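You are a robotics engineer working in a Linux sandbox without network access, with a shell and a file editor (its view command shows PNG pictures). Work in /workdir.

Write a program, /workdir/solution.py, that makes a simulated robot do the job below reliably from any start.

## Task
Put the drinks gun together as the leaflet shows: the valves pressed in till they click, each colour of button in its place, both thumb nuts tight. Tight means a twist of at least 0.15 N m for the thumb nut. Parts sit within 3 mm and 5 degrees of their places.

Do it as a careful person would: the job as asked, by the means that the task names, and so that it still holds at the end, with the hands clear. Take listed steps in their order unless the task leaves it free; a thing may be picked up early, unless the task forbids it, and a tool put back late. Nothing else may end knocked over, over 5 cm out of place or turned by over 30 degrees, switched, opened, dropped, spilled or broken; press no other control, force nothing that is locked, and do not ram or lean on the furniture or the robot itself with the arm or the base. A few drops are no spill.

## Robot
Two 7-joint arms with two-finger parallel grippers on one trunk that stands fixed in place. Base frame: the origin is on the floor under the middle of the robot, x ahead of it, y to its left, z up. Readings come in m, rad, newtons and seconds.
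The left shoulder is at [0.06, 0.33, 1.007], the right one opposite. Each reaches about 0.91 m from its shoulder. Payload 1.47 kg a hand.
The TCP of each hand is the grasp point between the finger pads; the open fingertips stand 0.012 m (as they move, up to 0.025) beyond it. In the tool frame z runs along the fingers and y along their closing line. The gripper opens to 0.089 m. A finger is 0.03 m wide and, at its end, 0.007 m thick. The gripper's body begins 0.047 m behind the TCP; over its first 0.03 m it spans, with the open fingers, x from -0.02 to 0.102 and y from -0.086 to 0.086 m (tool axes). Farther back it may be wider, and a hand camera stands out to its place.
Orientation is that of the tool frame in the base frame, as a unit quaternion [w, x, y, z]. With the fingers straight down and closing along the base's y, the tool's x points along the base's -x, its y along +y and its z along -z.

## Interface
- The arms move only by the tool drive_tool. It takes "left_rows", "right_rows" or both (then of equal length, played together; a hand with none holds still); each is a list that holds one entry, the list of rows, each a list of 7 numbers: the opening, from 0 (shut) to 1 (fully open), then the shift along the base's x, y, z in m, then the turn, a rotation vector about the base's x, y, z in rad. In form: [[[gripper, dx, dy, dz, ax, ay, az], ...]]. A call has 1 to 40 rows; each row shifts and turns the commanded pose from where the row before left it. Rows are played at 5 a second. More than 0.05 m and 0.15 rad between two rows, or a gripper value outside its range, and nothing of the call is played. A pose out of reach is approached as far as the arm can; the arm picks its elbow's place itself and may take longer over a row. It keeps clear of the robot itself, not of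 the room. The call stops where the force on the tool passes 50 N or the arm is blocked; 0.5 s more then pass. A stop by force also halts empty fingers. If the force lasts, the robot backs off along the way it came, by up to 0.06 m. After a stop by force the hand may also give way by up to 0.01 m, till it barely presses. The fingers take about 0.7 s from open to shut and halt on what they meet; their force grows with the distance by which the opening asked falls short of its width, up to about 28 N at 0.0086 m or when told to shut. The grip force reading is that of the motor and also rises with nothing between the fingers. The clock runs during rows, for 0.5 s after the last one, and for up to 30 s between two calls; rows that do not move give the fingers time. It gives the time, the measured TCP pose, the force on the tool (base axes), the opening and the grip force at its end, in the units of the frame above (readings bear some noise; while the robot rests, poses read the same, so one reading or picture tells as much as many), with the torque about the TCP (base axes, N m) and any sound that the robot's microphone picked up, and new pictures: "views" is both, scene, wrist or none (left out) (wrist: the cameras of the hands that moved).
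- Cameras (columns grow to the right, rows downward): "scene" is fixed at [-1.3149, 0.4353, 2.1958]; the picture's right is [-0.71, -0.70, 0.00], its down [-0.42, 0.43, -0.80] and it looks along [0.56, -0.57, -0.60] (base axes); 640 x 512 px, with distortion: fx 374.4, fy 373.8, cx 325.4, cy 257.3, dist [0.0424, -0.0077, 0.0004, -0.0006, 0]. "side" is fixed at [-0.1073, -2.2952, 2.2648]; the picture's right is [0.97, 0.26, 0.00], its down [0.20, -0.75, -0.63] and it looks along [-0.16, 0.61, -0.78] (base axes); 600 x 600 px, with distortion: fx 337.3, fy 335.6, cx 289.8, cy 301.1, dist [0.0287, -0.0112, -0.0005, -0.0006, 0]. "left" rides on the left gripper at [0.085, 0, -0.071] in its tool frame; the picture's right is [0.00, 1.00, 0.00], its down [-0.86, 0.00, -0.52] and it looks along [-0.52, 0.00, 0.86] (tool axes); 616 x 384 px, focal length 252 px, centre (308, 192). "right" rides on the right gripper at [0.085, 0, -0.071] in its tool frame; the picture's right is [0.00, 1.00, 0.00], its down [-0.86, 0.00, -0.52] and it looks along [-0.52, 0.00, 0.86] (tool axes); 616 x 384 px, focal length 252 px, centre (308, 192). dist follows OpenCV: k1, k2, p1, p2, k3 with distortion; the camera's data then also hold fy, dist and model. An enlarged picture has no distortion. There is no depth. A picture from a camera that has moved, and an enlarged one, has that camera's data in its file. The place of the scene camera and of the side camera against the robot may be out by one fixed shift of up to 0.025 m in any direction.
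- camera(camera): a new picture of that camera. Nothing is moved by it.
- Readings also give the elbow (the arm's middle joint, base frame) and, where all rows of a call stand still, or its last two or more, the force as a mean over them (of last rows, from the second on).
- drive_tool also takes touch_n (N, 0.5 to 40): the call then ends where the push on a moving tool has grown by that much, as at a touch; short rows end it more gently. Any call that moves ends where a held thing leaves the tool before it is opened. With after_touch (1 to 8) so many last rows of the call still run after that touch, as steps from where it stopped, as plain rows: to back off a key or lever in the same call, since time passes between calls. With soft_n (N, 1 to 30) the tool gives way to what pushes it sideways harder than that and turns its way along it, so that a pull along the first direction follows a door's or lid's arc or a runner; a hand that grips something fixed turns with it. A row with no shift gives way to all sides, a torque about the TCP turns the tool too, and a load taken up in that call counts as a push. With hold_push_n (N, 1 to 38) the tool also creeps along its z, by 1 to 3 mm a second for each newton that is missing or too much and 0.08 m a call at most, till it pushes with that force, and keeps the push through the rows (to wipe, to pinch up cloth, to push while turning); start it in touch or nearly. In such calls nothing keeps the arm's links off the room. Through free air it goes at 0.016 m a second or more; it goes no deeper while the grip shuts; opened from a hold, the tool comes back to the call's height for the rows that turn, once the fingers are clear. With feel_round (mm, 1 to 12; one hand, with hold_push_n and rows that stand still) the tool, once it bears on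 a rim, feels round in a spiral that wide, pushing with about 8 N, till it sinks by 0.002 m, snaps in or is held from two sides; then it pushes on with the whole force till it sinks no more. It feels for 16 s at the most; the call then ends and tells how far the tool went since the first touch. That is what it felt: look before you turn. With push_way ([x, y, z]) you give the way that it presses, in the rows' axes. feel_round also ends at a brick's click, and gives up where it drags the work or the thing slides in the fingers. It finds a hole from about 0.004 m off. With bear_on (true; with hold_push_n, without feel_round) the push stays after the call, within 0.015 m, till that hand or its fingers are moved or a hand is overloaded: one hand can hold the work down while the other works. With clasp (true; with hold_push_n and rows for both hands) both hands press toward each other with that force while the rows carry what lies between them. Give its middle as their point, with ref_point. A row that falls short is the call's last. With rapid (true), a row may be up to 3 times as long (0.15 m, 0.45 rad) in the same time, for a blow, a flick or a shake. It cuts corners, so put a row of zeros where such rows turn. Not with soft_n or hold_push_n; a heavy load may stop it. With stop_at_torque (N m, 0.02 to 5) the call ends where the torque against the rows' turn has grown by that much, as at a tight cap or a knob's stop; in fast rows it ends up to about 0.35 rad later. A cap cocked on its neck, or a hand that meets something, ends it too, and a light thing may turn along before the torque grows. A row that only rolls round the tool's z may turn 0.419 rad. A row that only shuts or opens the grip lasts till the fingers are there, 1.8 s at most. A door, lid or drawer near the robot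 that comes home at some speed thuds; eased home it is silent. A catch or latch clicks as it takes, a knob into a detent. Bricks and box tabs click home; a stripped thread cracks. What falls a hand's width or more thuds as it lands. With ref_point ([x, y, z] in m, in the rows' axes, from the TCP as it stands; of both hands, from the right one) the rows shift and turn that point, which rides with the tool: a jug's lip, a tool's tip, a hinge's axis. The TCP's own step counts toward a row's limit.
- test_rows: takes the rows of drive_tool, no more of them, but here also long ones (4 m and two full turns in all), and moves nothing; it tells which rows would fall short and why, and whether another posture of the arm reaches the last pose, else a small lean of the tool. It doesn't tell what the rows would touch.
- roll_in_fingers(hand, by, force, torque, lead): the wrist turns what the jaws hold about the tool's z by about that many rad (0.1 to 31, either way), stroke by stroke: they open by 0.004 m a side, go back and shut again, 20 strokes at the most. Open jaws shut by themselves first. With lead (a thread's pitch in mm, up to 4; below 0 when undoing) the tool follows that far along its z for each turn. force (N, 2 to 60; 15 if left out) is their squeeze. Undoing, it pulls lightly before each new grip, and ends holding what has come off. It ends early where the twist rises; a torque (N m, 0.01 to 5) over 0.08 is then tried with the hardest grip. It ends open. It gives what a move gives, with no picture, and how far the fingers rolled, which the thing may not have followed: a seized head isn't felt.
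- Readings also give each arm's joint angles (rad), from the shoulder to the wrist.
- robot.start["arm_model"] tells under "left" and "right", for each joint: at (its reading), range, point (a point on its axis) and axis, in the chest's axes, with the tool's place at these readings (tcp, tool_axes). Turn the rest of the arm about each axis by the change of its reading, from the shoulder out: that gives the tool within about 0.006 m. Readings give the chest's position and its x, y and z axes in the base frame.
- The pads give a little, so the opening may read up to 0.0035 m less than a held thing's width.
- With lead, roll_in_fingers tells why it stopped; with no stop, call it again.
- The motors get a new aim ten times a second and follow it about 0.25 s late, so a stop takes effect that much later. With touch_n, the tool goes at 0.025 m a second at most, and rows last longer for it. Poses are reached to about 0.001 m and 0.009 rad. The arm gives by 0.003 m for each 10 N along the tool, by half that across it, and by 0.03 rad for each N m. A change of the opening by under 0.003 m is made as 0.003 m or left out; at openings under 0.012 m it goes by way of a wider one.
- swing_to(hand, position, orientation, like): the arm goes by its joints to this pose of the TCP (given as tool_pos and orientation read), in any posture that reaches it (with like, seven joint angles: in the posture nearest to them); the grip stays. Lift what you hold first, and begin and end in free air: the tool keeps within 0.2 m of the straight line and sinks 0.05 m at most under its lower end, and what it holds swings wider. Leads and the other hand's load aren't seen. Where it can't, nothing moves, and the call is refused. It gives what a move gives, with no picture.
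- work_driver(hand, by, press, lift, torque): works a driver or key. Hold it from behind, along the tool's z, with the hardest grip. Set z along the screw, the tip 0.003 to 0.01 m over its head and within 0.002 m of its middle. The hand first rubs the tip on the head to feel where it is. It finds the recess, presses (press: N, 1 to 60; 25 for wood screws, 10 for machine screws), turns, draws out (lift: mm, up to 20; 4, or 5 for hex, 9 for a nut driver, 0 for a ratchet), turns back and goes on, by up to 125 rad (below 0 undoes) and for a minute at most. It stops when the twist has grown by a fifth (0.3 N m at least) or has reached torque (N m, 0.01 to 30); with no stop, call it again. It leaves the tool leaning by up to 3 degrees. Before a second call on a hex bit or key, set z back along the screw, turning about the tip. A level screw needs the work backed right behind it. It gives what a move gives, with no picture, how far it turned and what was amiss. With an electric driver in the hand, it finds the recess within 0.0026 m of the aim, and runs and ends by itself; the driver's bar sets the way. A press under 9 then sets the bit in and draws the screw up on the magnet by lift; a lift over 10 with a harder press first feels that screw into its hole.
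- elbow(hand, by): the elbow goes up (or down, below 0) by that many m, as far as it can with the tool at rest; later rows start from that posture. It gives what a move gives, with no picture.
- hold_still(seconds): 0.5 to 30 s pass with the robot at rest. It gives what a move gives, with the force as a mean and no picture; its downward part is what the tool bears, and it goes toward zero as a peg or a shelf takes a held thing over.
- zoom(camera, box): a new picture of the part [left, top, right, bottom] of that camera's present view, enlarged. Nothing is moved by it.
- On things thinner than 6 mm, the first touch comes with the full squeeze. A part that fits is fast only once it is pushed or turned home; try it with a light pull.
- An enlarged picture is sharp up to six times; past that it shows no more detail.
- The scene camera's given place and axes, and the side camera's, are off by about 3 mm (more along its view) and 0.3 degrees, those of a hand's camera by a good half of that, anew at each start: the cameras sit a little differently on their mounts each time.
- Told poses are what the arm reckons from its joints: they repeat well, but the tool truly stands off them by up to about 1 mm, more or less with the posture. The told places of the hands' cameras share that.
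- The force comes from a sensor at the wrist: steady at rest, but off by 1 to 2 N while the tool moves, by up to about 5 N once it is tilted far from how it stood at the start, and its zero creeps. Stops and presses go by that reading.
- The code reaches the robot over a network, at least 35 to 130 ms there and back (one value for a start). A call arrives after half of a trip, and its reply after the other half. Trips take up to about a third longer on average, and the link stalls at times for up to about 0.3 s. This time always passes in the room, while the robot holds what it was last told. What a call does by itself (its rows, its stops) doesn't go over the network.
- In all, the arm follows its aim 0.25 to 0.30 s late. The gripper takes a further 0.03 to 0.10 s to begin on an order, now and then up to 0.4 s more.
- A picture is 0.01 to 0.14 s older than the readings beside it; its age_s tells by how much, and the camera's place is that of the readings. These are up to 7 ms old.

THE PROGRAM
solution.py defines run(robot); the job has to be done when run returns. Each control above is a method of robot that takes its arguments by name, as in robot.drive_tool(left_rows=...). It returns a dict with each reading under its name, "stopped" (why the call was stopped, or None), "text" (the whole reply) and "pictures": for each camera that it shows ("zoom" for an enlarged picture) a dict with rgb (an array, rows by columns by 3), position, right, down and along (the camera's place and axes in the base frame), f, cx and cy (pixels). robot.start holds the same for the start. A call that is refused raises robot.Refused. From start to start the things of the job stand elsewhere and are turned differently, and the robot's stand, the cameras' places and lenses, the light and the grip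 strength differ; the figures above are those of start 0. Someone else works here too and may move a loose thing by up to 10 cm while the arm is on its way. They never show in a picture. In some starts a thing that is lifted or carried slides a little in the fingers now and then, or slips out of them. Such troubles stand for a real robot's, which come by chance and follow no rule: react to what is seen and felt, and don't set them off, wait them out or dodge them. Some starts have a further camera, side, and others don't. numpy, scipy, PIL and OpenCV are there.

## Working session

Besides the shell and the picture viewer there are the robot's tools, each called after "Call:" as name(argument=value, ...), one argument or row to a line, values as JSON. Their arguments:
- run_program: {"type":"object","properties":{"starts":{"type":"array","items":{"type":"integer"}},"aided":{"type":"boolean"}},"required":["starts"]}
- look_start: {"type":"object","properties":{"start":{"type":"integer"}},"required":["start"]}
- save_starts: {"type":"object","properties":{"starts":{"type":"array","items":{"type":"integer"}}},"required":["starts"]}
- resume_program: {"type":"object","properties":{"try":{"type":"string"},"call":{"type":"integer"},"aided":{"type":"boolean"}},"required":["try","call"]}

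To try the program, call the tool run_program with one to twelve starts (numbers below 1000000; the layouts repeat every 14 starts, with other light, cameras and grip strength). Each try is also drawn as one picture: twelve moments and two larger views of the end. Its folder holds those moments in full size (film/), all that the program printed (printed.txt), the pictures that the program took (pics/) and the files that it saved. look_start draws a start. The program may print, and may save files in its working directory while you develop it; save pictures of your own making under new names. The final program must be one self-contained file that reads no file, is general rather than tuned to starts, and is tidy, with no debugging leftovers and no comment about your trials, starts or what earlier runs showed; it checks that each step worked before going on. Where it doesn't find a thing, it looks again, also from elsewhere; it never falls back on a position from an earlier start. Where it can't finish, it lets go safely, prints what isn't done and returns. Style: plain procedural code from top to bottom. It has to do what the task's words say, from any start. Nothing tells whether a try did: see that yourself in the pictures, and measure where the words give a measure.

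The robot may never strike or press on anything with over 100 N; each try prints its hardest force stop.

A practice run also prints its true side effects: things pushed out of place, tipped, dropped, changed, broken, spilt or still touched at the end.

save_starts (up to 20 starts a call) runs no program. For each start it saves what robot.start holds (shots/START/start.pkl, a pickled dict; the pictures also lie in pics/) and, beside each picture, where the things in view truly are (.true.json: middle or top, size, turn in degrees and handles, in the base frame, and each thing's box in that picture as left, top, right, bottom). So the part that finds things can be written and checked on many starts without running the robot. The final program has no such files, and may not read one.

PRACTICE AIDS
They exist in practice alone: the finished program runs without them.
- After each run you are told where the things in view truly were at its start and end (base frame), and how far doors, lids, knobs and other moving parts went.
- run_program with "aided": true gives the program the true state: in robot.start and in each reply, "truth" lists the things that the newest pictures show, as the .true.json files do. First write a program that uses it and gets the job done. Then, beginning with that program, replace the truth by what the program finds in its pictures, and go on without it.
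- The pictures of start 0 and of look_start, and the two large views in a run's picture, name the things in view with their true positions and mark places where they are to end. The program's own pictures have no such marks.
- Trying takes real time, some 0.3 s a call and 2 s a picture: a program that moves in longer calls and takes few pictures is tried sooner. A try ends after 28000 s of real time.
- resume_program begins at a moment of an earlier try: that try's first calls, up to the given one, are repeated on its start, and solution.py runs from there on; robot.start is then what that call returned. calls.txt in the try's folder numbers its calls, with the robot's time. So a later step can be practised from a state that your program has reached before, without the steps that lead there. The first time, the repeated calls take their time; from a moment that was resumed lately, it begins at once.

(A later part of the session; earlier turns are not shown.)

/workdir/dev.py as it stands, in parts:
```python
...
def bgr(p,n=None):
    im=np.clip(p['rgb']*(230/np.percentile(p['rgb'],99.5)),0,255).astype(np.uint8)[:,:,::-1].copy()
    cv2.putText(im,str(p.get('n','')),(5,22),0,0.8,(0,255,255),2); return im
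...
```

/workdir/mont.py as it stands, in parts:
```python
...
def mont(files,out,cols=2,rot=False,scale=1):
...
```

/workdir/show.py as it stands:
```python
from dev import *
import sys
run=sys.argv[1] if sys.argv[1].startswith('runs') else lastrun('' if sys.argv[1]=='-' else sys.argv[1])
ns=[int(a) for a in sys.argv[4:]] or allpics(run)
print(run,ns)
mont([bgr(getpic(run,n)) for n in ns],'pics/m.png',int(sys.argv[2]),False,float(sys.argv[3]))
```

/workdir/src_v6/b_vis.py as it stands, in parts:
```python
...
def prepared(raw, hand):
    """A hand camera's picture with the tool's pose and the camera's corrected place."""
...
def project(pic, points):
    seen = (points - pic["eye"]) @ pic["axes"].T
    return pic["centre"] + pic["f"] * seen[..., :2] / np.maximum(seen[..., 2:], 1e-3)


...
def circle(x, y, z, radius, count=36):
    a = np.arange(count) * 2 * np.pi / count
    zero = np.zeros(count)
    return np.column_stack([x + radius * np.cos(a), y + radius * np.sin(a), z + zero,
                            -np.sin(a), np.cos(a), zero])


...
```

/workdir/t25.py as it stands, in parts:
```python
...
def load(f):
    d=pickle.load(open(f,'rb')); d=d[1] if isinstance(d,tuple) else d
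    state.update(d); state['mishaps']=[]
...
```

Call:
run_program(
  starts=[76,77,78,79,80,81,82,83,84,85,86,87],
)

```text
start 76: the program ran to its end; ended at 793 s after 563 calls; force stops 1, the hardest at 50 N; side effects: none; picture: runs/041_start76/film.png
truly, at the start (base frame, m): red button middle [0.54, -0.077, 0.738], turned -81.0 degrees; yellow button middle [0.562, -0.189, 0.738], turned -56.0 degrees; green button middle [0.586, -0.094, 0.738], turned -77.0 degrees; orange button middle [0.632, -0.189, 0.738], turned -69.0 degrees; white button middle [0.652, -0.096, 0.738], turned -73.0 degrees; blue button middle [0.578, -0.132, 0.738], turned -92.0 degrees; retainer plate middle [0.694, 0.118, 0.744], turned -75.0 degrees; face plate middle [0.759, -0.097, 0.747], turned -89.0 degrees; valve cartridge middle [0.522, 0.196, 0.749], turned -81.0 degrees; valve cartridge middle [0.528, 0.155, 0.749], turned -81.0 degrees; valve cartridge middle [0.535, 0.113, 0.749], turned -81.0 degrees; valve cartridge middle [0.563, 0.203, 0.749], turned -81.0 degrees; valve cartridge middle [0.57, 0.161, 0.749], turned -81.0 degrees; valve cartridge middle [0.577, 0.12, 0.749], turned -81.0 degrees; thumb nut middle [0.665, 0.206, 0.741], turned -120.0 degrees; thumb nut middle [0.756, -0.167, 0.741], turned -109.0 degrees
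truly, at the end (base frame, m): red button middle [0.78, 0.027, 0.819], turned -83.0 degrees; yellow button middle [0.779, 0.002, 0.819], turned -92.0 degrees; green button middle [0.755, 0.028, 0.819], turned -85.0 degrees; orange button middle [0.754, 0.003, 0.819], turned -91.0 degrees; white button middle [0.73, 0.028, 0.819], turned -72.0 degrees; blue button middle [0.729, 0.003, 0.82], turned -86.0 degrees; retainer plate middle [0.754, 0.015, 0.806], turned -91.0 degrees; face plate middle [0.754, 0.014, 0.814], turned -91.0 degrees; valve cartridge middle [0.755, 0.002, 0.803], turned -112.0 degrees; valve cartridge middle [0.78, 0.002, 0.803], turned -111.0 degrees; valve cartridge middle [0.78, 0.027, 0.803], turned -80.0 degrees; valve cartridge middle [0.73, 0.002, 0.804], turned -112.0 degrees; valve cartridge middle [0.73, 0.027, 0.803], turned -80.0 degrees; valve cartridge middle [0.755, 0.027, 0.803], turned -81.0 degrees; thumb nut middle [0.806, 0.014, 0.83], turned -149.0 degrees; thumb nut middle [0.704, 0.015, 0.83], turned -155.0 degrees
The drinks gun is put together.

start 77: the program ran to its end; ended at 776 s after 543 calls; force stops 0; side effects: none; picture: runs/041_start77/film.png
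truly, at the start (base frame, m): red button middle [0.637, -0.132, 0.738], turned -81.0 degrees; yellow button middle [0.549, -0.162, 0.738], turned -79.0 degrees; green button middle [0.583, -0.056, 0.738], turned -95.0 degrees; orange button middle [0.754, -0.199, 0.738], turned -108.0 degrees; white button middle [0.633, -0.068, 0.738], turned -96.0 degrees; blue button middle [0.62, -0.191, 0.738], turned -101.0 degrees; retainer plate middle [0.777, 0.129, 0.744], turned -87.0 degrees; face plate middle [0.742, -0.1, 0.747], turned -101.0 degrees; valve cartridge middle [0.618, 0.251, 0.749], turned -90.0 degrees; valve cartridge middle [0.618, 0.209, 0.749], turned -90.0 degrees; valve cartridge middle [0.618, 0.167, 0.749], turned -90.0 degrees; valve cartridge middle [0.66, 0.251, 0.749], turned -90.0 degrees; valve cartridge middle [0.66, 0.209, 0.749], turned -90.0 degrees; valve cartridge middle [0.66, 0.167, 0.749], turned -90.0 degrees; thumb nut middle [0.66, 0.091, 0.741], turned -124.0 degrees; thumb nut middle [0.703, -0.185, 0.741], turned -124.0 degrees
truly, at the end (base frame, m): red button middle [0.78, 0.027, 0.819], turned -82.0 degrees; yellow button middle [0.78, 0.002, 0.819], turned -96.0 degrees; green button middle [0.755, 0.028, 0.819], turned -95.0 degrees; orange button middle [0.754, 0.003, 0.819], turned -101.0 degrees; white button middle [0.73, 0.028, 0.819], turned -93.0 degrees; blue button middle [0.73, 0.003, 0.819], turned -104.0 degrees; retainer plate middle [0.755, 0.015, 0.806], turned -90.0 degrees; face plate middle [0.755, 0.015, 0.814], turned -91.0 degrees; valve cartridge middle [0.78, 0.027, 0.803], turned -165.0 degrees; valve cartridge middle [0.78, 0.002, 0.803], turned -121.0 degrees; valve cartridge middle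 [0.755, 0.027, 0.803], turned -90.0 degrees; valve cartridge middle [0.755, 0.002, 0.803], turned -120.0 degrees; valve cartridge middle [0.73, 0.027, 0.803], turned -89.0 degrees; valve cartridge middle [0.73, 0.002, 0.803], turned -105.0 degrees; thumb nut middle [0.806, 0.014, 0.83], turned -126.0 degrees; thumb nut middle [0.704, 0.015, 0.83], turned -145.0 degrees
The drinks gun is put together.

start 78: the program ran to its end; ended at 708 s after 520 calls; force stops 0; side effects: none; picture: runs/041_start78/film.png
truly, at the start (base frame, m): red button middle [0.689, -0.184, 0.738], turned -68.0 degrees; yellow button middle [0.543, -0.092, 0.738], turned -108.0 degrees; green button middle [0.668, -0.146, 0.738], turned -92.0 degrees; orange button middle [0.607, -0.175, 0.738], turned -98.0 degrees; white button middle [0.631, -0.053, 0.738], turned -95.0 degrees; blue button middle [0.641, -0.102, 0.738], turned -97.0 degrees; retainer plate middle [0.761, 0.114, 0.744], turned -78.0 degrees; face plate middle [0.778, -0.088, 0.747], turned -74.0 degrees; valve cartridge middle [0.577, 0.226, 0.749], turned -75.0 degrees; valve cartridge middle [0.588, 0.185, 0.749], turned -75.0 degrees; valve cartridge middle [0.599, 0.145, 0.749], turned -75.0 degrees; valve cartridge middle [0.618, 0.237, 0.749], turned -75.0 degrees; valve cartridge middle [0.629, 0.196, 0.749], turned -75.0 degrees; valve cartridge middle [0.64, 0.156, 0.749], turned -75.0 degrees; thumb nut middle [0.711, 0.193, 0.741], turned -101.0 degrees; thumb nut middle [0.729, -0.162, 0.741], turned -92.0 degrees
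truly, at the end (base frame, m): red button middle [0.78, 0.027, 0.819], turned -88.0 degrees; yellow button middle [0.78, 0.002, 0.819], turned -93.0 degrees; green button middle [0.756, 0.028, 0.819], turned -90.0 degrees; orange button middle [0.755, 0.003, 0.819], turned -96.0 degrees; white button middle [0.731, 0.028, 0.819], turned -95.0 degrees; blue button middle [0.73, 0.003, 0.819], turned -96.0 degrees; retainer plate middle [0.755, 0.015, 0.806], turned -91.0 degrees; face plate middle [0.755, 0.014, 0.814], turned -91.0 degrees; valve cartridge middle [0.78, 0.027, 0.803], turned -105.0 degrees; valve cartridge middle [0.78, 0.002, 0.803], turned -90.0 degrees; valve cartridge middle [0.755, 0.002, 0.803], turned -90.0 degrees; valve cartridge middle [0.755, 0.027, 0.803], turned -105.0 degrees; valve cartridge middle [0.73, 0.027, 0.803], turned -75.0 degrees; valve cartridge middle [0.73, 0.002, 0.803], turned -91.0 degrees; thumb nut middle [0.806, 0.014, 0.83], turned -134.0 degrees; thumb nut middle [0.704, 0.015, 0.83], turned -93.0 degrees
The drinks gun is put together.

start 79: the program ran to its end; ended at 728 s after 549 calls; force stops 0; side effects: none; picture: runs/041_start79/film.png
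truly, at the start (base frame, m): red button middle [0.649, -0.138, 0.738], turned -91.0 degrees; yellow button middle [0.547, -0.164, 0.738], turned -112.0 degrees; green button middle [0.534, -0.077, 0.738], turned -86.0 degrees; orange button middle [0.615, -0.19, 0.738], turned -101.0 degrees; white button middle [0.623, -0.059, 0.738], turned -113.0 degrees; blue button middle [0.583, -0.086, 0.738], turned -94.0 degrees; retainer plate middle [0.766, 0.135, 0.744], turned -101.0 degrees; face plate middle [0.754, -0.097, 0.747], turned -85.0 degrees; valve cartridge middle [0.614, 0.207, 0.749], turned -115.0 degrees; valve cartridge middle [0.597, 0.169, 0.749], turned -115.0 degrees; valve cartridge middle [0.579, 0.131, 0.749], turned -115.0 degrees; valve cartridge middle [0.652, 0.19, 0.749], turned -115.0 degrees; valve cartridge middle [0.635, 0.151, 0.749], turned -115.0 degrees; valve cartridge middle [0.617, 0.113, 0.749], turned -115.0 degrees; thumb nut middle [0.758, 0.212, 0.741], turned -121.0 degrees; thumb nut middle [0.686, -0.189, 0.741], turned -81.0 degrees
truly, at the end (base frame, m): red button middle [0.78, 0.027, 0.819], turned -91.0 degrees; yellow button middle [0.78, 0.002, 0.819], turned -93.0 degrees; green button middle [0.755, 0.028, 0.819], turned -92.0 degrees; orange button middle [0.755, 0.003, 0.82], turned -99.0 degrees; white button middle [0.73, 0.028, 0.819], turned -89.0 degrees; blue button middle [0.73, 0.002, 0.819], turned -97.0 degrees; retainer plate middle [0.754, 0.014, 0.806], turned -91.0 degrees; face plate middle [0.755, 0.014, 0.814], turned -91.0 degrees; valve cartridge middle [0.73, 0.027, 0.803], turned -115.0 degrees; valve cartridge middle [0.755, 0.027, 0.803], turned -114.0 degrees; valve cartridge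 middle [0.78, 0.027, 0.803], turned -114.0 degrees; valve cartridge middle [0.73, 0.002, 0.803], turned -130.0 degrees; valve cartridge middle [0.755, 0.002, 0.804], turned -129.0 degrees; valve cartridge middle [0.78, 0.002, 0.803], turned -129.0 degrees; thumb nut middle [0.806, 0.014, 0.83], turned -153.0 degrees; thumb nut middle [0.704, 0.015, 0.83], turned -113.0 degrees
white button: it is no longer where it was seen
The drinks gun is put together.

start 80: the program ran to its end; ended at 787 s after 576 calls; force stops 0; side effects: none; picture: runs/041_start80/film.png
truly, at the start (base frame, m): red button middle [0.636, -0.136, 0.738], turned -111.0 degrees; yellow button middle [0.51, -0.053, 0.738], turned -83.0 degrees; green button middle [0.602, -0.043, 0.738], turned -57.0 degrees; orange button middle [0.529, -0.159, 0.738], turned -63.0 degrees; white button middle [0.644, -0.076, 0.738], turned -103.0 degrees; blue button middle [0.677, -0.201, 0.738], turned -90.0 degrees; retainer plate middle [0.774, 0.114, 0.744], turned -92.0 degrees; face plate middle [0.759, -0.088, 0.747], turned -101.0 degrees; valve cartridge middle [0.614, 0.178, 0.749], turned -82.0 degrees; valve cartridge middle [0.62, 0.137, 0.749], turned -82.0 degrees; valve cartridge middle [0.626, 0.095, 0.749], turned -82.0 degrees; valve cartridge middle [0.656, 0.184, 0.749], turned -82.0 degrees; valve cartridge middle [0.662, 0.143, 0.749], turned -82.0 degrees; valve cartridge middle [0.668, 0.101, 0.749], turned -82.0 degrees; thumb nut middle [0.767, 0.243, 0.741], turned -88.0 degrees; thumb nut middle [0.723, -0.191, 0.741], turned -85.0 degrees
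truly, at the end (base frame, m): red button middle [0.78, 0.027, 0.82], turned -83.0 degrees; yellow button middle [0.78, 0.002, 0.82], turned -101.0 degrees; green button middle [0.755, 0.027, 0.819], turned -90.0 degrees; orange button middle [0.754, 0.002, 0.819], turned -98.0 degrees; white button middle [0.73, 0.028, 0.819], turned -84.0 degrees; blue button middle [0.73, 0.003, 0.819], turned -101.0 degrees; retainer plate middle [0.754, 0.015, 0.806], turned -90.0 degrees; face plate middle [0.755, 0.015, 0.814], turned -91.0 degrees; valve cartridge middle [0.78, 0.027, 0.804], turned -81.0 degrees; valve cartridge middle [0.78, 0.002, 0.804], turned -96.0 degrees; valve cartridge middle [0.755, 0.027, 0.803], turned -81.0 degrees; valve cartridge middle [0.755, 0.002, 0.803], turned -113.0 degrees; valve cartridge middle [0.73, 0.027, 0.803], turned -83.0 degrees; valve cartridge middle [0.73, 0.002, 0.803], turned -95.0 degrees; thumb nut middle [0.806, 0.014, 0.83], turned 180.0 degrees; thumb nut middle [0.704, 0.015, 0.83], turned -71.0 degrees
nut: the part slipped out of the fingers
The drinks gun is put together.

start 81: the program ran to its end; ended at 728 s after 513 calls; force stops 0; side effects: none; picture: runs/041_start81/film.png
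truly, at the start (base frame, m): red button middle [0.552, -0.097, 0.738], turned -79.0 degrees; yellow button middle [0.526, -0.17, 0.738], turned -94.0 degrees; green button middle [0.518, 0.027, 0.738], turned -111.0 degrees; orange button middle [0.631, -0.196, 0.738], turned -66.0 degrees; white button middle [0.628, -0.053, 0.738], turned -95.0 degrees; blue button middle [0.586, -0.146, 0.738], turned -118.0 degrees; retainer plate middle [0.782, 0.118, 0.744], turned -77.0 degrees; face plate middle [0.756, -0.102, 0.747], turned -74.0 degrees; valve cartridge middle [0.577, 0.22, 0.749], turned -115.0 degrees; valve cartridge middle [0.559, 0.182, 0.749], turned -115.0 degrees; valve cartridge middle [0.541, 0.144, 0.749], turned -115.0 degrees; valve cartridge middle [0.615, 0.202, 0.749], turned -115.0 degrees; valve cartridge middle [0.597, 0.164, 0.749], turned -115.0 degrees; valve cartridge middle [0.579, 0.126, 0.749], turned -115.0 degrees; thumb nut middle [0.677, 0.113, 0.741], turned -98.0 degrees; thumb nut middle [0.725, -0.193, 0.741], turned -99.0 degrees
truly, at the end (base frame, m): red button middle [0.78, 0.027, 0.819], turned -91.0 degrees; yellow button middle [0.78, 0.002, 0.82], turned -94.0 degrees; green button middle [0.755, 0.027, 0.819], turned -87.0 degrees; orange button middle [0.755, 0.002, 0.819], turned -93.0 degrees; white button middle [0.73, 0.028, 0.819], turned -97.0 degrees; blue button middle [0.73, 0.003, 0.819], turned -86.0 degrees; retainer plate middle [0.755, 0.014, 0.806], turned -91.0 degrees; face plate middle [0.755, 0.014, 0.814], turned -90.0 degrees; valve cartridge middle [0.755, 0.027, 0.803], turned -119.0 degrees; valve cartridge middle [0.78, 0.002, 0.804], turned -130.0 degrees; valve cartridge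 middle [0.78, 0.027, 0.803], turned -114.0 degrees; valve cartridge middle [0.73, 0.002, 0.803], turned -146.0 degrees; valve cartridge middle [0.73, 0.027, 0.803], turned -117.0 degrees; valve cartridge middle [0.755, 0.002, 0.803], turned -130.0 degrees; thumb nut middle [0.806, 0.014, 0.83], turned -118.0 degrees; thumb nut middle [0.704, 0.015, 0.83], turned -102.0 degrees
The drinks gun is put together.

start 82: the program ran to its end; ended at 810 s after 581 calls; force stops 0; side effects: none; picture: runs/041_start82/film.png
truly, at the start (base frame, m): red button middle [0.679, -0.13, 0.738], turned -108.0 degrees; yellow button middle [0.54, -0.086, 0.738], turned -128.0 degrees; green button middle [0.52, -0.02, 0.738], turned -96.0 degrees; orange button middle [0.588, -0.19, 0.738], turned -110.0 degrees; white button middle [0.61, -0.063, 0.738], turned -98.0 degrees; blue button middle [0.68, -0.046, 0.738], turned -93.0 degrees; retainer plate middle [0.755, 0.115, 0.744], turned -103.0 degrees; face plate middle [0.776, -0.107, 0.747], turned -76.0 degrees; valve cartridge middle [0.54, 0.221, 0.749], turned -79.0 degrees; valve cartridge middle [0.548, 0.18, 0.749], turned -79.0 degrees; valve cartridge middle [0.556, 0.139, 0.749], turned -79.0 degrees; valve cartridge middle [0.581, 0.23, 0.749], turned -79.0 degrees; valve cartridge middle [0.589, 0.188, 0.749], turned -79.0 degrees; valve cartridge middle [0.597, 0.147, 0.749], turned -79.0 degrees; thumb nut middle [0.748, 0.216, 0.741], turned -57.0 degrees; thumb nut middle [0.754, -0.2, 0.741], turned -83.0 degrees
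truly, at the end (base frame, m): red button middle [0.78, 0.027, 0.82], turned -93.0 degrees; yellow button middle [0.78, 0.002, 0.82], turned -95.0 degrees; green button middle [0.755, 0.028, 0.819], turned -93.0 degrees; orange button middle [0.755, 0.003, 0.819], turned -106.0 degrees; white button middle [0.73, 0.028, 0.819], turned 83.0 degrees; blue button middle [0.73, 0.003, 0.819], turned -88.0 degrees; retainer plate middle [0.756, 0.015, 0.806], turned -91.0 degrees; face plate middle [0.755, 0.014, 0.814], turned -91.0 degrees; valve cartridge middle [0.755, 0.002, 0.803], turned -109.0 degrees; valve cartridge middle [0.78, 0.002, 0.804], turned -110.0 degrees; valve cartridge middle [0.78, 0.027, 0.804], turned -79.0 degrees; valve cartridge middle [0.73, 0.002, 0.803], turned -109.0 degrees; valve cartridge middle [0.73, 0.027, 0.803], turned -78.0 degrees; valve cartridge middle [0.755, 0.027, 0.803], turned -78.0 degrees; thumb nut middle [0.806, 0.014, 0.83], turned -104.0 degrees; thumb nut middle [0.704, 0.015, 0.83], turned -39.0 degrees
white button: the part slipped out of the fingers
The drinks gun is put together.

start 83: the program ran to its end; ended at 830 s after 621 calls; force stops 0; side effects: none; picture: runs/041_start83/film.png
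truly, at the start (base frame, m): red button middle [0.419, 0.322, 0.738], turned -83.0 degrees; yellow button middle [0.556, 0.368, 0.738], turned -37.0 degrees; green button middle [0.349, 0.376, 0.738], turned -61.0 degrees; orange button middle [0.541, 0.264, 0.738], turned -75.0 degrees; white button middle [0.518, 0.426, 0.738], turned -28.0 degrees; blue button middle [0.482, 0.324, 0.738], turned -56.0 degrees; retainer plate middle [0.459, 0.623, 0.744], turned -40.0 degrees; face plate middle [0.618, 0.455, 0.747], turned -45.0 degrees; valve cartridge middle [0.266, 0.542, 0.749], turned -42.0 degrees; valve cartridge middle [0.297, 0.514, 0.749], turned -42.0 degrees; valve cartridge middle [0.329, 0.486, 0.749], turned -42.0 degrees; valve cartridge middle [0.294, 0.573, 0.749], turned -42.0 degrees; valve cartridge middle [0.325, 0.545, 0.749], turned -42.0 degrees; valve cartridge middle [0.357, 0.517, 0.749], turned -42.0 degrees; thumb nut middle [0.299, 0.67, 0.741], turned -24.0 degrees; thumb nut middle [0.666, 0.389, 0.741], turned -40.0 degrees
truly, at the end (base frame, m): red button middle [0.532, 0.571, 0.82], turned -45.0 degrees; yellow button middle [0.549, 0.553, 0.82], turned -46.0 degrees; green button middle [0.514, 0.553, 0.819], turned -50.0 degrees; orange button middle [0.531, 0.536, 0.819], turned -78.0 degrees; white button middle [0.496, 0.536, 0.82], turned -45.0 degrees; blue button middle [0.514, 0.518, 0.82], turned -48.0 degrees; retainer plate middle [0.524, 0.545, 0.806], turned -45.0 degrees; face plate middle [0.523, 0.545, 0.814], turned -46.0 degrees; valve cartridge middle [0.532, 0.571, 0.804], turned -12.0 degrees; valve cartridge middle [0.55, 0.553, 0.804], turned -14.0 degrees; valve cartridge middle [0.514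, 0.553, 0.803], turned 2.0 degrees; valve cartridge middle [0.532, 0.536, 0.803], turned 17.0 degrees; valve cartridge middle [0.496, 0.536, 0.804], turned 3.0 degrees; valve cartridge middle [0.514, 0.518, 0.804], turned -27.0 degrees; thumb nut middle [0.559, 0.58, 0.83], turned -131.0 degrees; thumb nut middle [0.487, 0.509, 0.83], turned -30.0 degrees
white button: the fingers met something on their way to it
The drinks gun is put together.

start 84: the program ran to its end; ended at 1538 s after 1140 calls; force stops 0; side effects: none; picture: runs/041_start84/film.png
truly, at the start (base frame, m): red button middle [0.535, -0.042, 0.738], turned -108.0 degrees; yellow button middle [0.514, -0.13, 0.738], turned -64.0 degrees; green button middle [0.626, -0.137, 0.738], turned -82.0 degrees; orange button middle [0.672, -0.19, 0.738], turned -81.0 degrees; white button middle [0.63, -0.049, 0.738], turned -108.0 degrees; blue button middle [0.564, -0.119, 0.738], turned -62.0 degrees; retainer plate middle [0.774, 0.139, 0.744], turned -87.0 degrees; face plate middle [0.744, -0.095, 0.747], turned -112.0 degrees; valve cartridge middle [0.568, 0.19, 0.749], turned -107.0 degrees; valve cartridge middle [0.556, 0.15, 0.749], turned -107.0 degrees; valve cartridge middle [0.544, 0.11, 0.749], turned -107.0 degrees; valve cartridge middle [0.609, 0.178, 0.749], turned -107.0 degrees; valve cartridge middle [0.597, 0.138, 0.749], turned -107.0 degrees; valve cartridge middle [0.584, 0.098, 0.749], turned -107.0 degrees; thumb nut middle [0.68, 0.097, 0.741], turned -66.0 degrees; thumb nut middle [0.716, -0.183, 0.741], turned -116.0 degrees
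truly, at the end (base frame, m): red button middle [0.78, 0.027, 0.82], turned -87.0 degrees; yellow button middle [0.779, 0.002, 0.82], turned -93.0 degrees; green button middle [0.755, 0.028, 0.82], turned -93.0 degrees; orange button middle [0.754, 0.003, 0.819], turned -95.0 degrees; white button middle [0.73, 0.028, 0.819], turned -165.0 degrees; blue button middle [0.729, 0.003, 0.819], turned -100.0 degrees; retainer plate middle [0.754, 0.015, 0.806], turned -91.0 degrees; face plate middle [0.755, 0.015, 0.814], turned -91.0 degrees; valve cartridge middle [0.73, 0.027, 0.803], turned -123.0 degrees; valve cartridge middle [0.755, 0.027, 0.804], turned -107.0 degrees; valve cartridge middle [0.78, 0.027, 0.804], turned -107.0 degrees; valve cartridge middle [0.73, 0.002, 0.803], turned -122.0 degrees; valve cartridge middle [0.755, 0.002, 0.803], turned -122.0 degrees; valve cartridge middle [0.78, 0.002, 0.804], turned -107.0 degrees; thumb nut middle [0.713, 0.263, 0.74], turned 98.0 degrees; thumb nut middle [0.806, 0.014, 0.83], turned -163.0 degrees
nut: the part slipped out of the fingers
nut: it is nowhere to be seen
nut: it is nowhere to be seen
nut: it is nowhere to be seen
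nut: it is nowhere to be seen
nut: it is nowhere to be seen
nut: it is nowhere to be seen
nut: it is nowhere to be seen
nut: it is nowhere to be seen
nut: it is nowhere to be seen
Stopped: the nut could not be fitted. Not done: nut.

start 85: the program ran to its end; ended at 815 s after 593 calls; force stops 0; side effects: none; picture: runs/041_start85/film.png
truly, at the start (base frame, m): red button middle [0.705, -0.168, 0.738], turned -97.0 degrees; yellow button middle [0.527, -0.107, 0.738], turned -92.0 degrees; green button middle [0.517, -0.002, 0.738], turned -107.0 degrees; orange button middle [0.578, -0.195, 0.738], turned -115.0 degrees; white button middle [0.619, -0.088, 0.738], turned -60.0 degrees; blue button middle [0.564, -0.143, 0.738], turned -98.0 degrees; retainer plate middle [0.688, 0.116, 0.744], turned -80.0 degrees; face plate middle [0.734, -0.083, 0.747], turned -90.0 degrees; valve cartridge middle [0.542, 0.187, 0.749], turned -97.0 degrees; valve cartridge middle [0.537, 0.146, 0.749], turned -97.0 degrees; valve cartridge middle [0.532, 0.104, 0.749], turned -97.0 degrees; valve cartridge middle [0.583, 0.182, 0.749], turned -97.0 degrees; valve cartridge middle [0.578, 0.141, 0.749], turned -97.0 degrees; valve cartridge middle [0.574, 0.099, 0.749], turned -97.0 degrees; thumb nut middle [0.791, 0.104, 0.741], turned -96.0 degrees; thumb nut middle [0.78, -0.159, 0.741], turned -109.0 degrees
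truly, at the end (base frame, m): red button middle [0.78, 0.027, 0.82], turned -93.0 degrees; yellow button middle [0.779, 0.002, 0.82], turned -96.0 degrees; green button middle [0.755, 0.027, 0.82], turned -96.0 degrees; orange button middle [0.755, 0.002, 0.82], turned -94.0 degrees; white button middle [0.73, 0.027, 0.82], turned -88.0 degrees; blue button middle [0.729, 0.003, 0.819], turned -88.0 degrees; retainer plate middle [0.754, 0.014, 0.806], turned -90.0 degrees; face plate middle [0.755, 0.014, 0.814], turned -90.0 degrees; valve cartridge middle [0.73, 0.028, 0.804], turned -109.0 degrees; valve cartridge middle [0.755, 0.027, 0.804], turned -102.0 degrees; valve cartridge middle [0.78, 0.027, 0.804], turned -98.0 degrees; valve cartridge middle [0.73, 0.003, 0.803], turned -115.0 degrees; valve cartridge middle [0.755, 0.002, 0.804], turned -114.0 degrees; valve cartridge middle [0.78, 0.002, 0.804], turned -96.0 degrees; thumb nut middle [0.806, 0.015, 0.83], turned -100.0 degrees; thumb nut middle [0.704, 0.015, 0.83], turned -128.0 degrees
The drinks gun is put together.

start 86: the program ran to its end; ended at 743 s after 544 calls; force stops 0; side effects: none; picture: runs/041_start86/film.png
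truly, at the start (base frame, m): red button middle [0.649, -0.148, 0.738], turned -98.0 degrees; yellow button middle [0.566, -0.196, 0.738], turned -73.0 degrees; green button middle [0.606, -0.048, 0.738], turned -119.0 degrees; orange button middle [0.554, -0.078, 0.738], turned -68.0 degrees; white button middle [0.638, -0.108, 0.738], turned -73.0 degrees; blue button middle [0.697, -0.11, 0.738], turned -84.0 degrees; retainer plate middle [0.719, 0.118, 0.744], turned -88.0 degrees; face plate middle [0.792, -0.116, 0.747], turned -91.0 degrees; valve cartridge middle [0.528, 0.203, 0.749], turned -63.0 degrees; valve cartridge middle [0.547, 0.166, 0.749], turned -63.0 degrees; valve cartridge middle [0.566, 0.129, 0.749], turned -63.0 degrees; valve cartridge middle [0.565, 0.222, 0.749], turned -63.0 degrees; valve cartridge middle [0.584, 0.185, 0.749], turned -63.0 degrees; valve cartridge middle [0.603, 0.148, 0.749], turned -63.0 degrees; thumb nut middle [0.685, 0.235, 0.741], turned -69.0 degrees; thumb nut middle [0.811, -0.186, 0.741], turned -57.0 degrees
truly, at the end (base frame, m): red button middle [0.78, 0.027, 0.82], turned -93.0 degrees; yellow button middle [0.78, 0.002, 0.819], turned -89.0 degrees; green button middle [0.755, 0.027, 0.82], turned -167.0 degrees; orange button middle [0.754, 0.003, 0.819], turned -86.0 degrees; white button middle [0.73, 0.028, 0.82], turned -94.0 degrees; blue button middle [0.729, 0.003, 0.819], turned -95.0 degrees; retainer plate middle [0.755, 0.015, 0.806], turned -90.0 degrees; face plate middle [0.755, 0.015, 0.814], turned -91.0 degrees; valve cartridge middle [0.78, 0.027, 0.804], turned -64.0 degrees; valve cartridge middle [0.78, 0.002, 0.803], turned -79.0 degrees; valve cartridge middle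 [0.755, 0.027, 0.804], turned -63.0 degrees; valve cartridge middle [0.755, 0.002, 0.803], turned -80.0 degrees; valve cartridge middle [0.73, 0.002, 0.803], turned -79.0 degrees; thumb nut middle [0.806, 0.014, 0.83], turned -145.0 degrees; thumb nut middle [0.704, 0.015, 0.83], turned -43.0 degrees; shipping label middle [0.698, 0.355, 0.805], turned -90.0 degrees
The drinks gun is put together.

start 87: the program ran to its end; ended at 771 s after 565 calls; force stops 0; side effects: none; picture: runs/041_start87/film.png
truly, at the start (base frame, m): red button middle [0.583, -0.043, 0.738], turned -66.0 degrees; yellow button middle [0.51, -0.148, 0.738], turned -100.0 degrees; green button middle [0.653, -0.144, 0.738], turned -87.0 degrees; orange button middle [0.55, -0.12, 0.738], turned -106.0 degrees; white button middle [0.673, -0.041, 0.738], turned -73.0 degrees; blue button middle [0.601, -0.137, 0.738], turned -106.0 degrees; retainer plate middle [0.783, 0.126, 0.744], turned -82.0 degrees; face plate middle [0.772, -0.093, 0.747], turned -98.0 degrees; valve cartridge middle [0.626, 0.238, 0.749], turned -88.0 degrees; valve cartridge middle [0.628, 0.196, 0.749], turned -88.0 degrees; valve cartridge middle [0.629, 0.154, 0.749], turned -88.0 degrees; valve cartridge middle [0.668, 0.239, 0.749], turned -88.0 degrees; valve cartridge middle [0.67, 0.198, 0.749], turned -88.0 degrees; valve cartridge middle [0.671, 0.156, 0.749], turned -88.0 degrees; thumb nut middle [0.77, 0.232, 0.741], turned -78.0 degrees; thumb nut middle [0.7, -0.177, 0.741], turned -79.0 degrees
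truly, at the end (base frame, m): red button middle [0.78, 0.027, 0.819], turned -84.0 degrees; yellow button middle [0.779, 0.002, 0.819], turned -96.0 degrees; green button middle [0.755, 0.027, 0.819], turned -88.0 degrees; orange button middle [0.754, 0.002, 0.819], turned -87.0 degrees; white button middle [0.73, 0.027, 0.819], turned -78.0 degrees; blue button middle [0.729, 0.003, 0.819], turned -93.0 degrees; retainer plate middle [0.755, 0.015, 0.806], turned -91.0 degrees; face plate middle [0.754, 0.015, 0.814], turned -91.0 degrees; valve cartridge middle [0.755, 0.002, 0.803], turned -103.0 degrees; valve cartridge middle [0.78, 0.002, 0.803], turned -103.0 degrees; valve cartridge middle [0.78, 0.027, 0.803], turned -88.0 degrees; valve cartridge middle [0.73, 0.002, 0.803], turned -118.0 degrees; valve cartridge middle [0.73, 0.027, 0.803], turned -87.0 degrees; valve cartridge middle [0.755, 0.027, 0.803], turned -87.0 degrees; thumb nut middle [0.806, 0.014, 0.83], turned -152.0 degrees; thumb nut middle [0.704, 0.015, 0.83], turned -83.0 degrees
The drinks gun is put together.
```

```bash
cd /workdir; ls runs/041_start84/pics | grep png | tr '\n' ' ' | sed 's/_zoom.png//g' | cut -c1-1500; echo; cat runs/041_start84/pics/$(ls runs/041_start84/pics | grep json | tail -1); sed -n '/^def in_kit_area/,/^def /p;/^def prepared/,/^def /p;/^def likeness/,/^def /p;/^def novelty/,/^def /p;/^def greyed/,/^def /p' src/b_vis.py src/c_models.py; cat mont.py
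```

```text
000_left.png 000_right.png 000_scene.png 000_side.png 006 007_right.png 011 020 024 027 031 034 037 042 045 054 075 079 088 1004 1008 1011 1017 1020 1023 1026 1029 1032 1035 1040 1043 1046 1049 1052 1057 1061 1064 1069 1072 1075 1081 1084 1087 1090 1093 1096 1099 1104 1108 110 1111 1114 1117 1122 1125 1128 1133 1136 1139 1145 1148 1151 1154 1157 115 1160 1164 1169 1172 1175 1178 1181 1186 1189 1192 1197 1200 1203 123 148 153 161 181 185 193 215 219 227 247 253 262 265 273 285 289 297 306 310 318 326 331 338 345 350 357 365 370 377 384 388 396 403 407 410 418 433 437 451 454 457 460 463 466 469 475 478 481 484 487 492 495 499 504 507 510 515 518 525 532 539 547 624 629 632 635 638 641 644 647 652 656 659 662 665 670 673 676 681 684 688 694 697 700 703 706 709 712 717 721 724 727 730 735 738 741 746 749 752 759 762 765 768 771 774 777 782 785 788 791 794 800 803 806 811 814 817 823 826 829 833 836 839 842 847 850 853 856 859 864 867 870 875 879 882 888 891 894 897 900 903 906 911 914 917 921 924 929 932 935 940 943 946 952 955 958 962 965 968 971 976 979 982 985 988 993 996 999 

{"position": [0.671, 0.2442, 0.9265], "right": [0.393, -0.9195, -0.0011], "down": [-0.9195, -0.393, 0.0087], "along": [-0.0085, -0.0024, -1.0], "f": 908.1, "cx": 326.7, "cy": 396.3, "age_s": 0.029}def prepared(raw, hand):
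    """A hand camera's picture with the tool's pose and the camera's corrected place."""
    axes = np.array([raw["right"], raw["down"], raw["along"]], float)
    tool = Rotation.from_matrix(axes.T @ CAMERA_AXES).as_matrix()
    tcp = np.array(raw["position"]) - tool @ state["told_mount"][hand] - state["sag"][hand] * UP
    return {"rgb": np.asarray(raw["rgb"], np.float32), "axes": axes, "f": raw["f"],
            "centre": np.array([raw["cx"], raw["cy"]]) - 0.5, "tool": tool, "tcp": tcp,
            "eye": tcp + tool @ state["mount"][hand]}


def project(pic, points):
def greyed(pic):
    """The picture's colours with the table's grey as (1, 1, 1)."""
    if "greyed" not in pic:
        pixels = pic["rgb"][::4, ::4].reshape(-1, 3)
        top = pixels.max(axis=1)
        dull = pixels[(top - pixels.min(axis=1) < 0.25 * top) & (top > 0.6 * np.median(top)) & (top < 245)]
        pic["greyed"] = pic["rgb"] / (np.median(dull if len(dull) > 50 else pixels, axis=0) + 1)
    return pic["greyed"]


def colours_at(pic, points):
def likeness(pic, name):
    """For each pixel, from 0 to 1, how well it has the colour of the part of this name."""
    if ("like", name) not in pic:
        middle, spread, palest, deepest, bright = TINTS[name]
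        hue, saturation, value = cv2.split(cv2.cvtColor(cv2.GaussianBlur(greyed(pic), (0, 0), 1.2), cv2.COLOR_RGB2HSV))
        fitting = (np.abs(wrap(hue - middle, 360)) <= spread) & (saturation >= palest) & (saturation <= deepest)
        pic["like", name] = fitting * np.clip(2 * value / bright - 1, 0, 1)
    return pic["like", name]


def novelty(pic, before):
def novelty(pic, before):
    """For each pixel, from 0 to 1, how far it differs from an earlier picture taken from the same place."""
    now, old = (np.log(cv2.GaussianBlur(greyed(each), (0, 0), 1.0) + 0.15) for each in (pic, before))
    rows, columns = np.indices(now.shape[:2])
    old = sample(old, project(before, on_level(pic, np.dstack([columns, rows]), table_height())))
    near = np.ones((5, 5), np.uint8)
    return np.clip(np.maximum(now - cv2.dilate(old, near), cv2.erode(old, near) - now).max(axis=2) / 0.15, 0, 1)


def disc(place, radius):
def in_kit_area(place, margin=0.0):
    x, y, _ = (place - state["gun"][0]) @ state["gun"][1]
    return -0.31 < x < 0.11 + margin and abs(y) < 0.33 + margin


def racks_in(pic):
import sys, cv2, numpy as np
def mont(files,out,cols=2,rot=False,scale=1):
    ims=[cv2.imread(f) if isinstance(f,str) else f for f in files]
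    if rot: ims=[i[::-1,::-1] for i in ims]
    if scale!=1: ims=[cv2.resize(i,None,fx=scale,fy=scale,interpolation=cv2.INTER_AREA if scale<1 else cv2.INTER_CUBIC) for i in ims]
    h=max(i.shape[0] for i in ims); w=max(i.shape[1] for i in ims)
    rows=(len(ims)+cols-1)//cols
    M=np.zeros((rows*h,cols*w,3),np.uint8)
    for k,i in enumerate(ims):
        M[k//cols*h:k//cols*h+i.shape[0],k%cols*w:k%cols*w+i.shape[1]]=i
    cv2.imwrite(out,M)
if __name__=='__main__':
    a=sys.argv[1:]
    mont(a[4:],a[0],int(a[1]),bool(int(a[2])),float(a[3]))
```

```bash
cd /workdir && cat > t32.py <<'E'
from dev import *
import sys
def rawpic(run,n,hand='left'):
    d=json.load(open(f'{run}/pics/{n:03d}_zoom.json')); d['rgb']=cv2.imread(f'{run}/pics/{n:03d}_zoom.png')[:,:,::-1]
    p=prepared(d,hand); p.update(opening=0.0887,hand=hand,n=n); return p
if __name__=='__main__':
    run=sys.argv[1]; P=np.array([float(a) for a in sys.argv[2].split(',')]); ims=[]
    for n in sys.argv[3:]:
        p=rawpic(run,int(n)); im=bgr(p); u,v=project(p,P[None])[0]
        cv2.circle(im,(int(np.clip(u,-999,1999)),int(np.clip(v,-999,1999))),40,(255,0,255),1); ims.append(im)
    mont(ims,'pics/m.png',4,False,0.55)
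E
python3 t32.py runs/041_start84 0.713,0.263,0.74 629 632 635 638 641 644 647 652 656 659 662 665 670 673 676 681 684 688 694 697 700 703 706 709
```

```text
(no output)
```

View /workdir/pics/m.png

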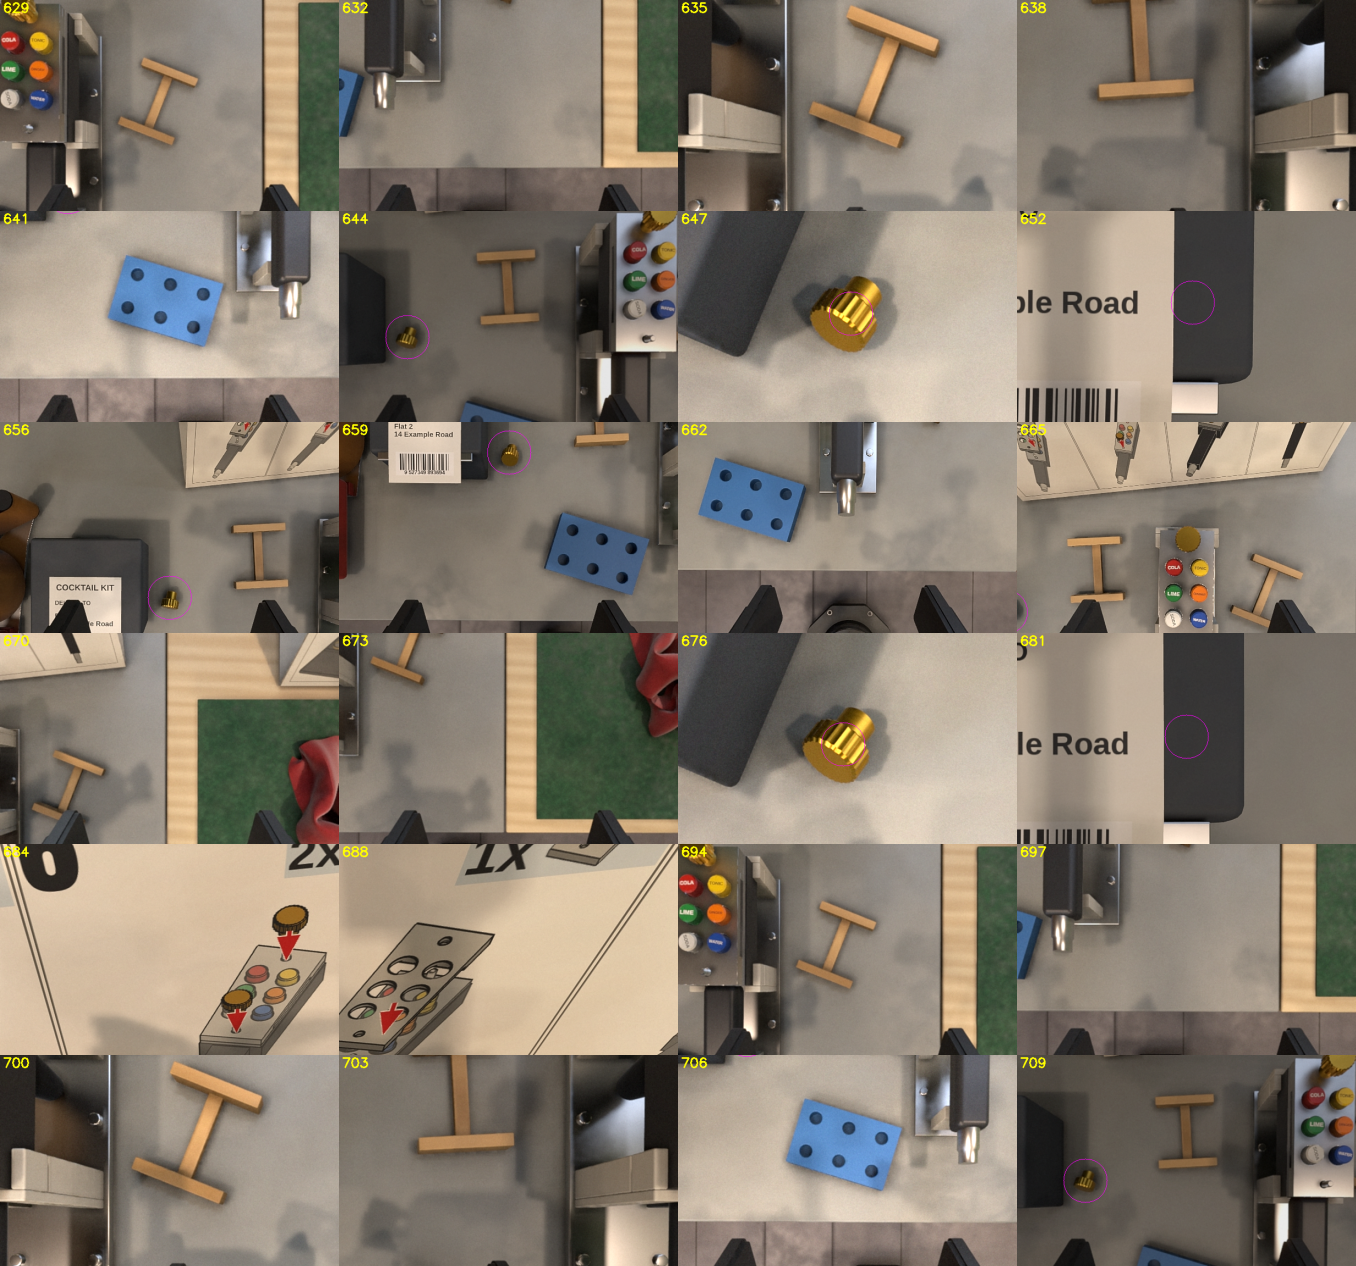

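```bash
cd /workdir && sed -n '/^def sight_lines/,/^def /p' src/*.py; ./L runs/040_start69 | awk '/^\[(40[5-9]|41[0-3]|43[0-9]|44[0-2])\]/' | grep -v test | cut -c1-200; for r in runs/033_start41; do ./L $r | grep -A8 "PLAN white" | cut -c1-200; done; python3 show.py runs/040_start69 2 0.9 410 $(ls runs/040_start69/p04[1-3]*.pkl | sed -E 's/.*p0*([0-9]+).pkl/\1/' | sed -n 2,4p)
```

```text
def sight_lines(points, eye, length, step):
    return points[:, None] + unit(eye - points)[:, None] * np.arange(0.7 * MM, length, step)[:, None]


def round_model(kind, eye, place, axes):
[406] drive l 8 t 518.8 [468.7 515.3 889.3] F [0.0, 0.25, -0.07] M [0.03, 0.01, 0.02] w 88.8 0.1 
[407] gun [ 0.07 -0.62 0. ] 0.0 0.648 [523.08 543.99 804.03]
[409] drive l 7 t 521.0 [515.2 423.1 807.7] F [0.46, -0.02, -0.38] M [-0.02, 0.0, 0.01] w 28.8 0.0 
[410] measure white button [0.33 1.46 0. ] [519.02 426.92 730.53] 0.536
[411] drive l 2 t 522.3 [515.3 424.8 807.4] F [-0.1, 0.5, -0.3] M [-0.03, -0.05, -0.02] w 28.8 0.1 
[412] drive l 9 {'touch_n': 5} t 524.8 [515.2 424.5 773.7] F [-0.3, -0.3, 0.1] M [0.04, -0.04, 0.01] w 28.8 0.2 stopped in row 9 (left hand): touch
[412] TROUBLE white button the fingers met something on their way to it
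[413] drive l 6 t 526.6 [513.9 425.4 818.2] F [0.0, 0.0, -0.3] M [0.03, -0.03, 0.02] w 28.8 0.0 
[430] drive l 7 t 541.4 [362. 562.2 925.4] F [0.27, 0.35, -0.23] M [0.04, -0.1, -0.02] w 88.8 0.1 
[431] still face plate [0.88 0. 0.74 0. 0. 0. ]
[431] still nut [0.76 0. 0.64 0. 0. 0. ]
[431] still blue button [0. 0.76 0. 0. 0. 0. ]
[431] still nut [0. 0. 0. 0. 0.73 0.74]
[431] still white button [0.62 0.73 0.63 0. 0.52 0.46]
[433] PLAN white button left cost 1.473 0.912 (0.65, 0, 0, 0) yaws 1.333 1.043
[435] drive l 6 t 544.2 [490.8 491.5 888.8] F [0.01, 0.11, -0.27] M [0.0, -0.11, -0.04] w 88.8 0.1 
[436] gun [0.42 0.3 0. ] 0.0 0.637 [523.5 544.29 804.03]
[438] drive l 7 t 546.5 [517.3 423.2 807.2] F [0.05, 0.19, -0.42] M [-0.06, -0.02, -0.02] w 28.8 0.0 
[439] measure white button [-0.23 0.23 0. ] [518.79 427.15 730.53] 0.55
[440] drive l 2 t 547.7 [517.3 423.3 807.4] F [-0.2, 0.5, 0.0] M [-0.07, -0.04, -0.03] w 28.8 0.0 
[441] drive l 8 {'touch_n': 5} t 549.9 [516.8 424.7 767.5] F [-0.4, 0.3, -0.3] M [-0.01, -0.07, -0.04] w 28.4 0.0 
[442] drive l 1 t 551.0 [516.7 424.7 767.5] F [-0.41, 0.18, -0.32] M [0.01, -0.08, -0.04] w 15.6 27.9 
[429] PLAN white button left cost 0.499 0.476 (0.65, 0, 0, 0) yaws 0.807 0.524
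[430] test ['every row is in reach', "{'every row is in reach': ''}"]
[431] drive l 10 t 532.8 [515.1 424.1 806.4] F [0.4, -0.35, -0.12] M [-0.01, 0.02, 0.01] w 29.1 0.0 
[432] test ['every row is in reach', "{'every row is in reach': ''}"]
[433] drive l 8 t 535.1 [468.5 514. 888.6] F [0.18, 0.1, 0.34] M [0.03, 0.06, 0.03] w 88.8 0.0 
[434] test ['every row is in reach', "{'every row is in reach': ''}"]
[435] drive l 5 t 536.8 [441.8 464.7 889.5] F [0.01, -0.25, 0.1] M [-0.01, 0.02, 0.01] w 0.0 22.8 
[436] drive l 3 t 538.0 [442.3 464.5 839. ] F [0.2, -0.2, 0.2] M [0.0, 0.03, 0.01] w 0.0 22.5 
[437] drive l 13 {'touch_n': 3.0} t 540.2 [442.2 464.8 830.4] F [0.1, -0.3, 0.7] M [0.0, 0.03, 0.02] w 0.0 22.3 stopped in row 8 (left hand): touch
runs/040_start69 [410, 416, 419, 422]
```

View /workdir/pics/m.png

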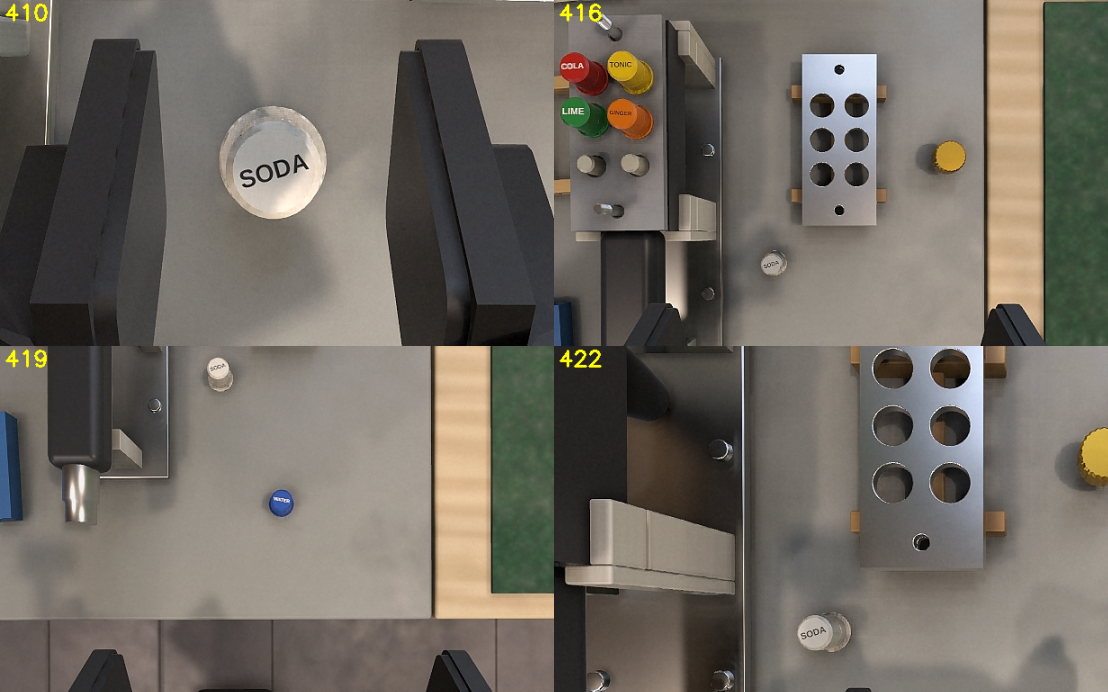

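Call:
save_starts(
  starts=[84],
)

```text
shots/84: start.pkl, pics/000_scene.true.json, pics/000_right.true.json, pics/000_left.true.json, pics/000_side.true.json
```

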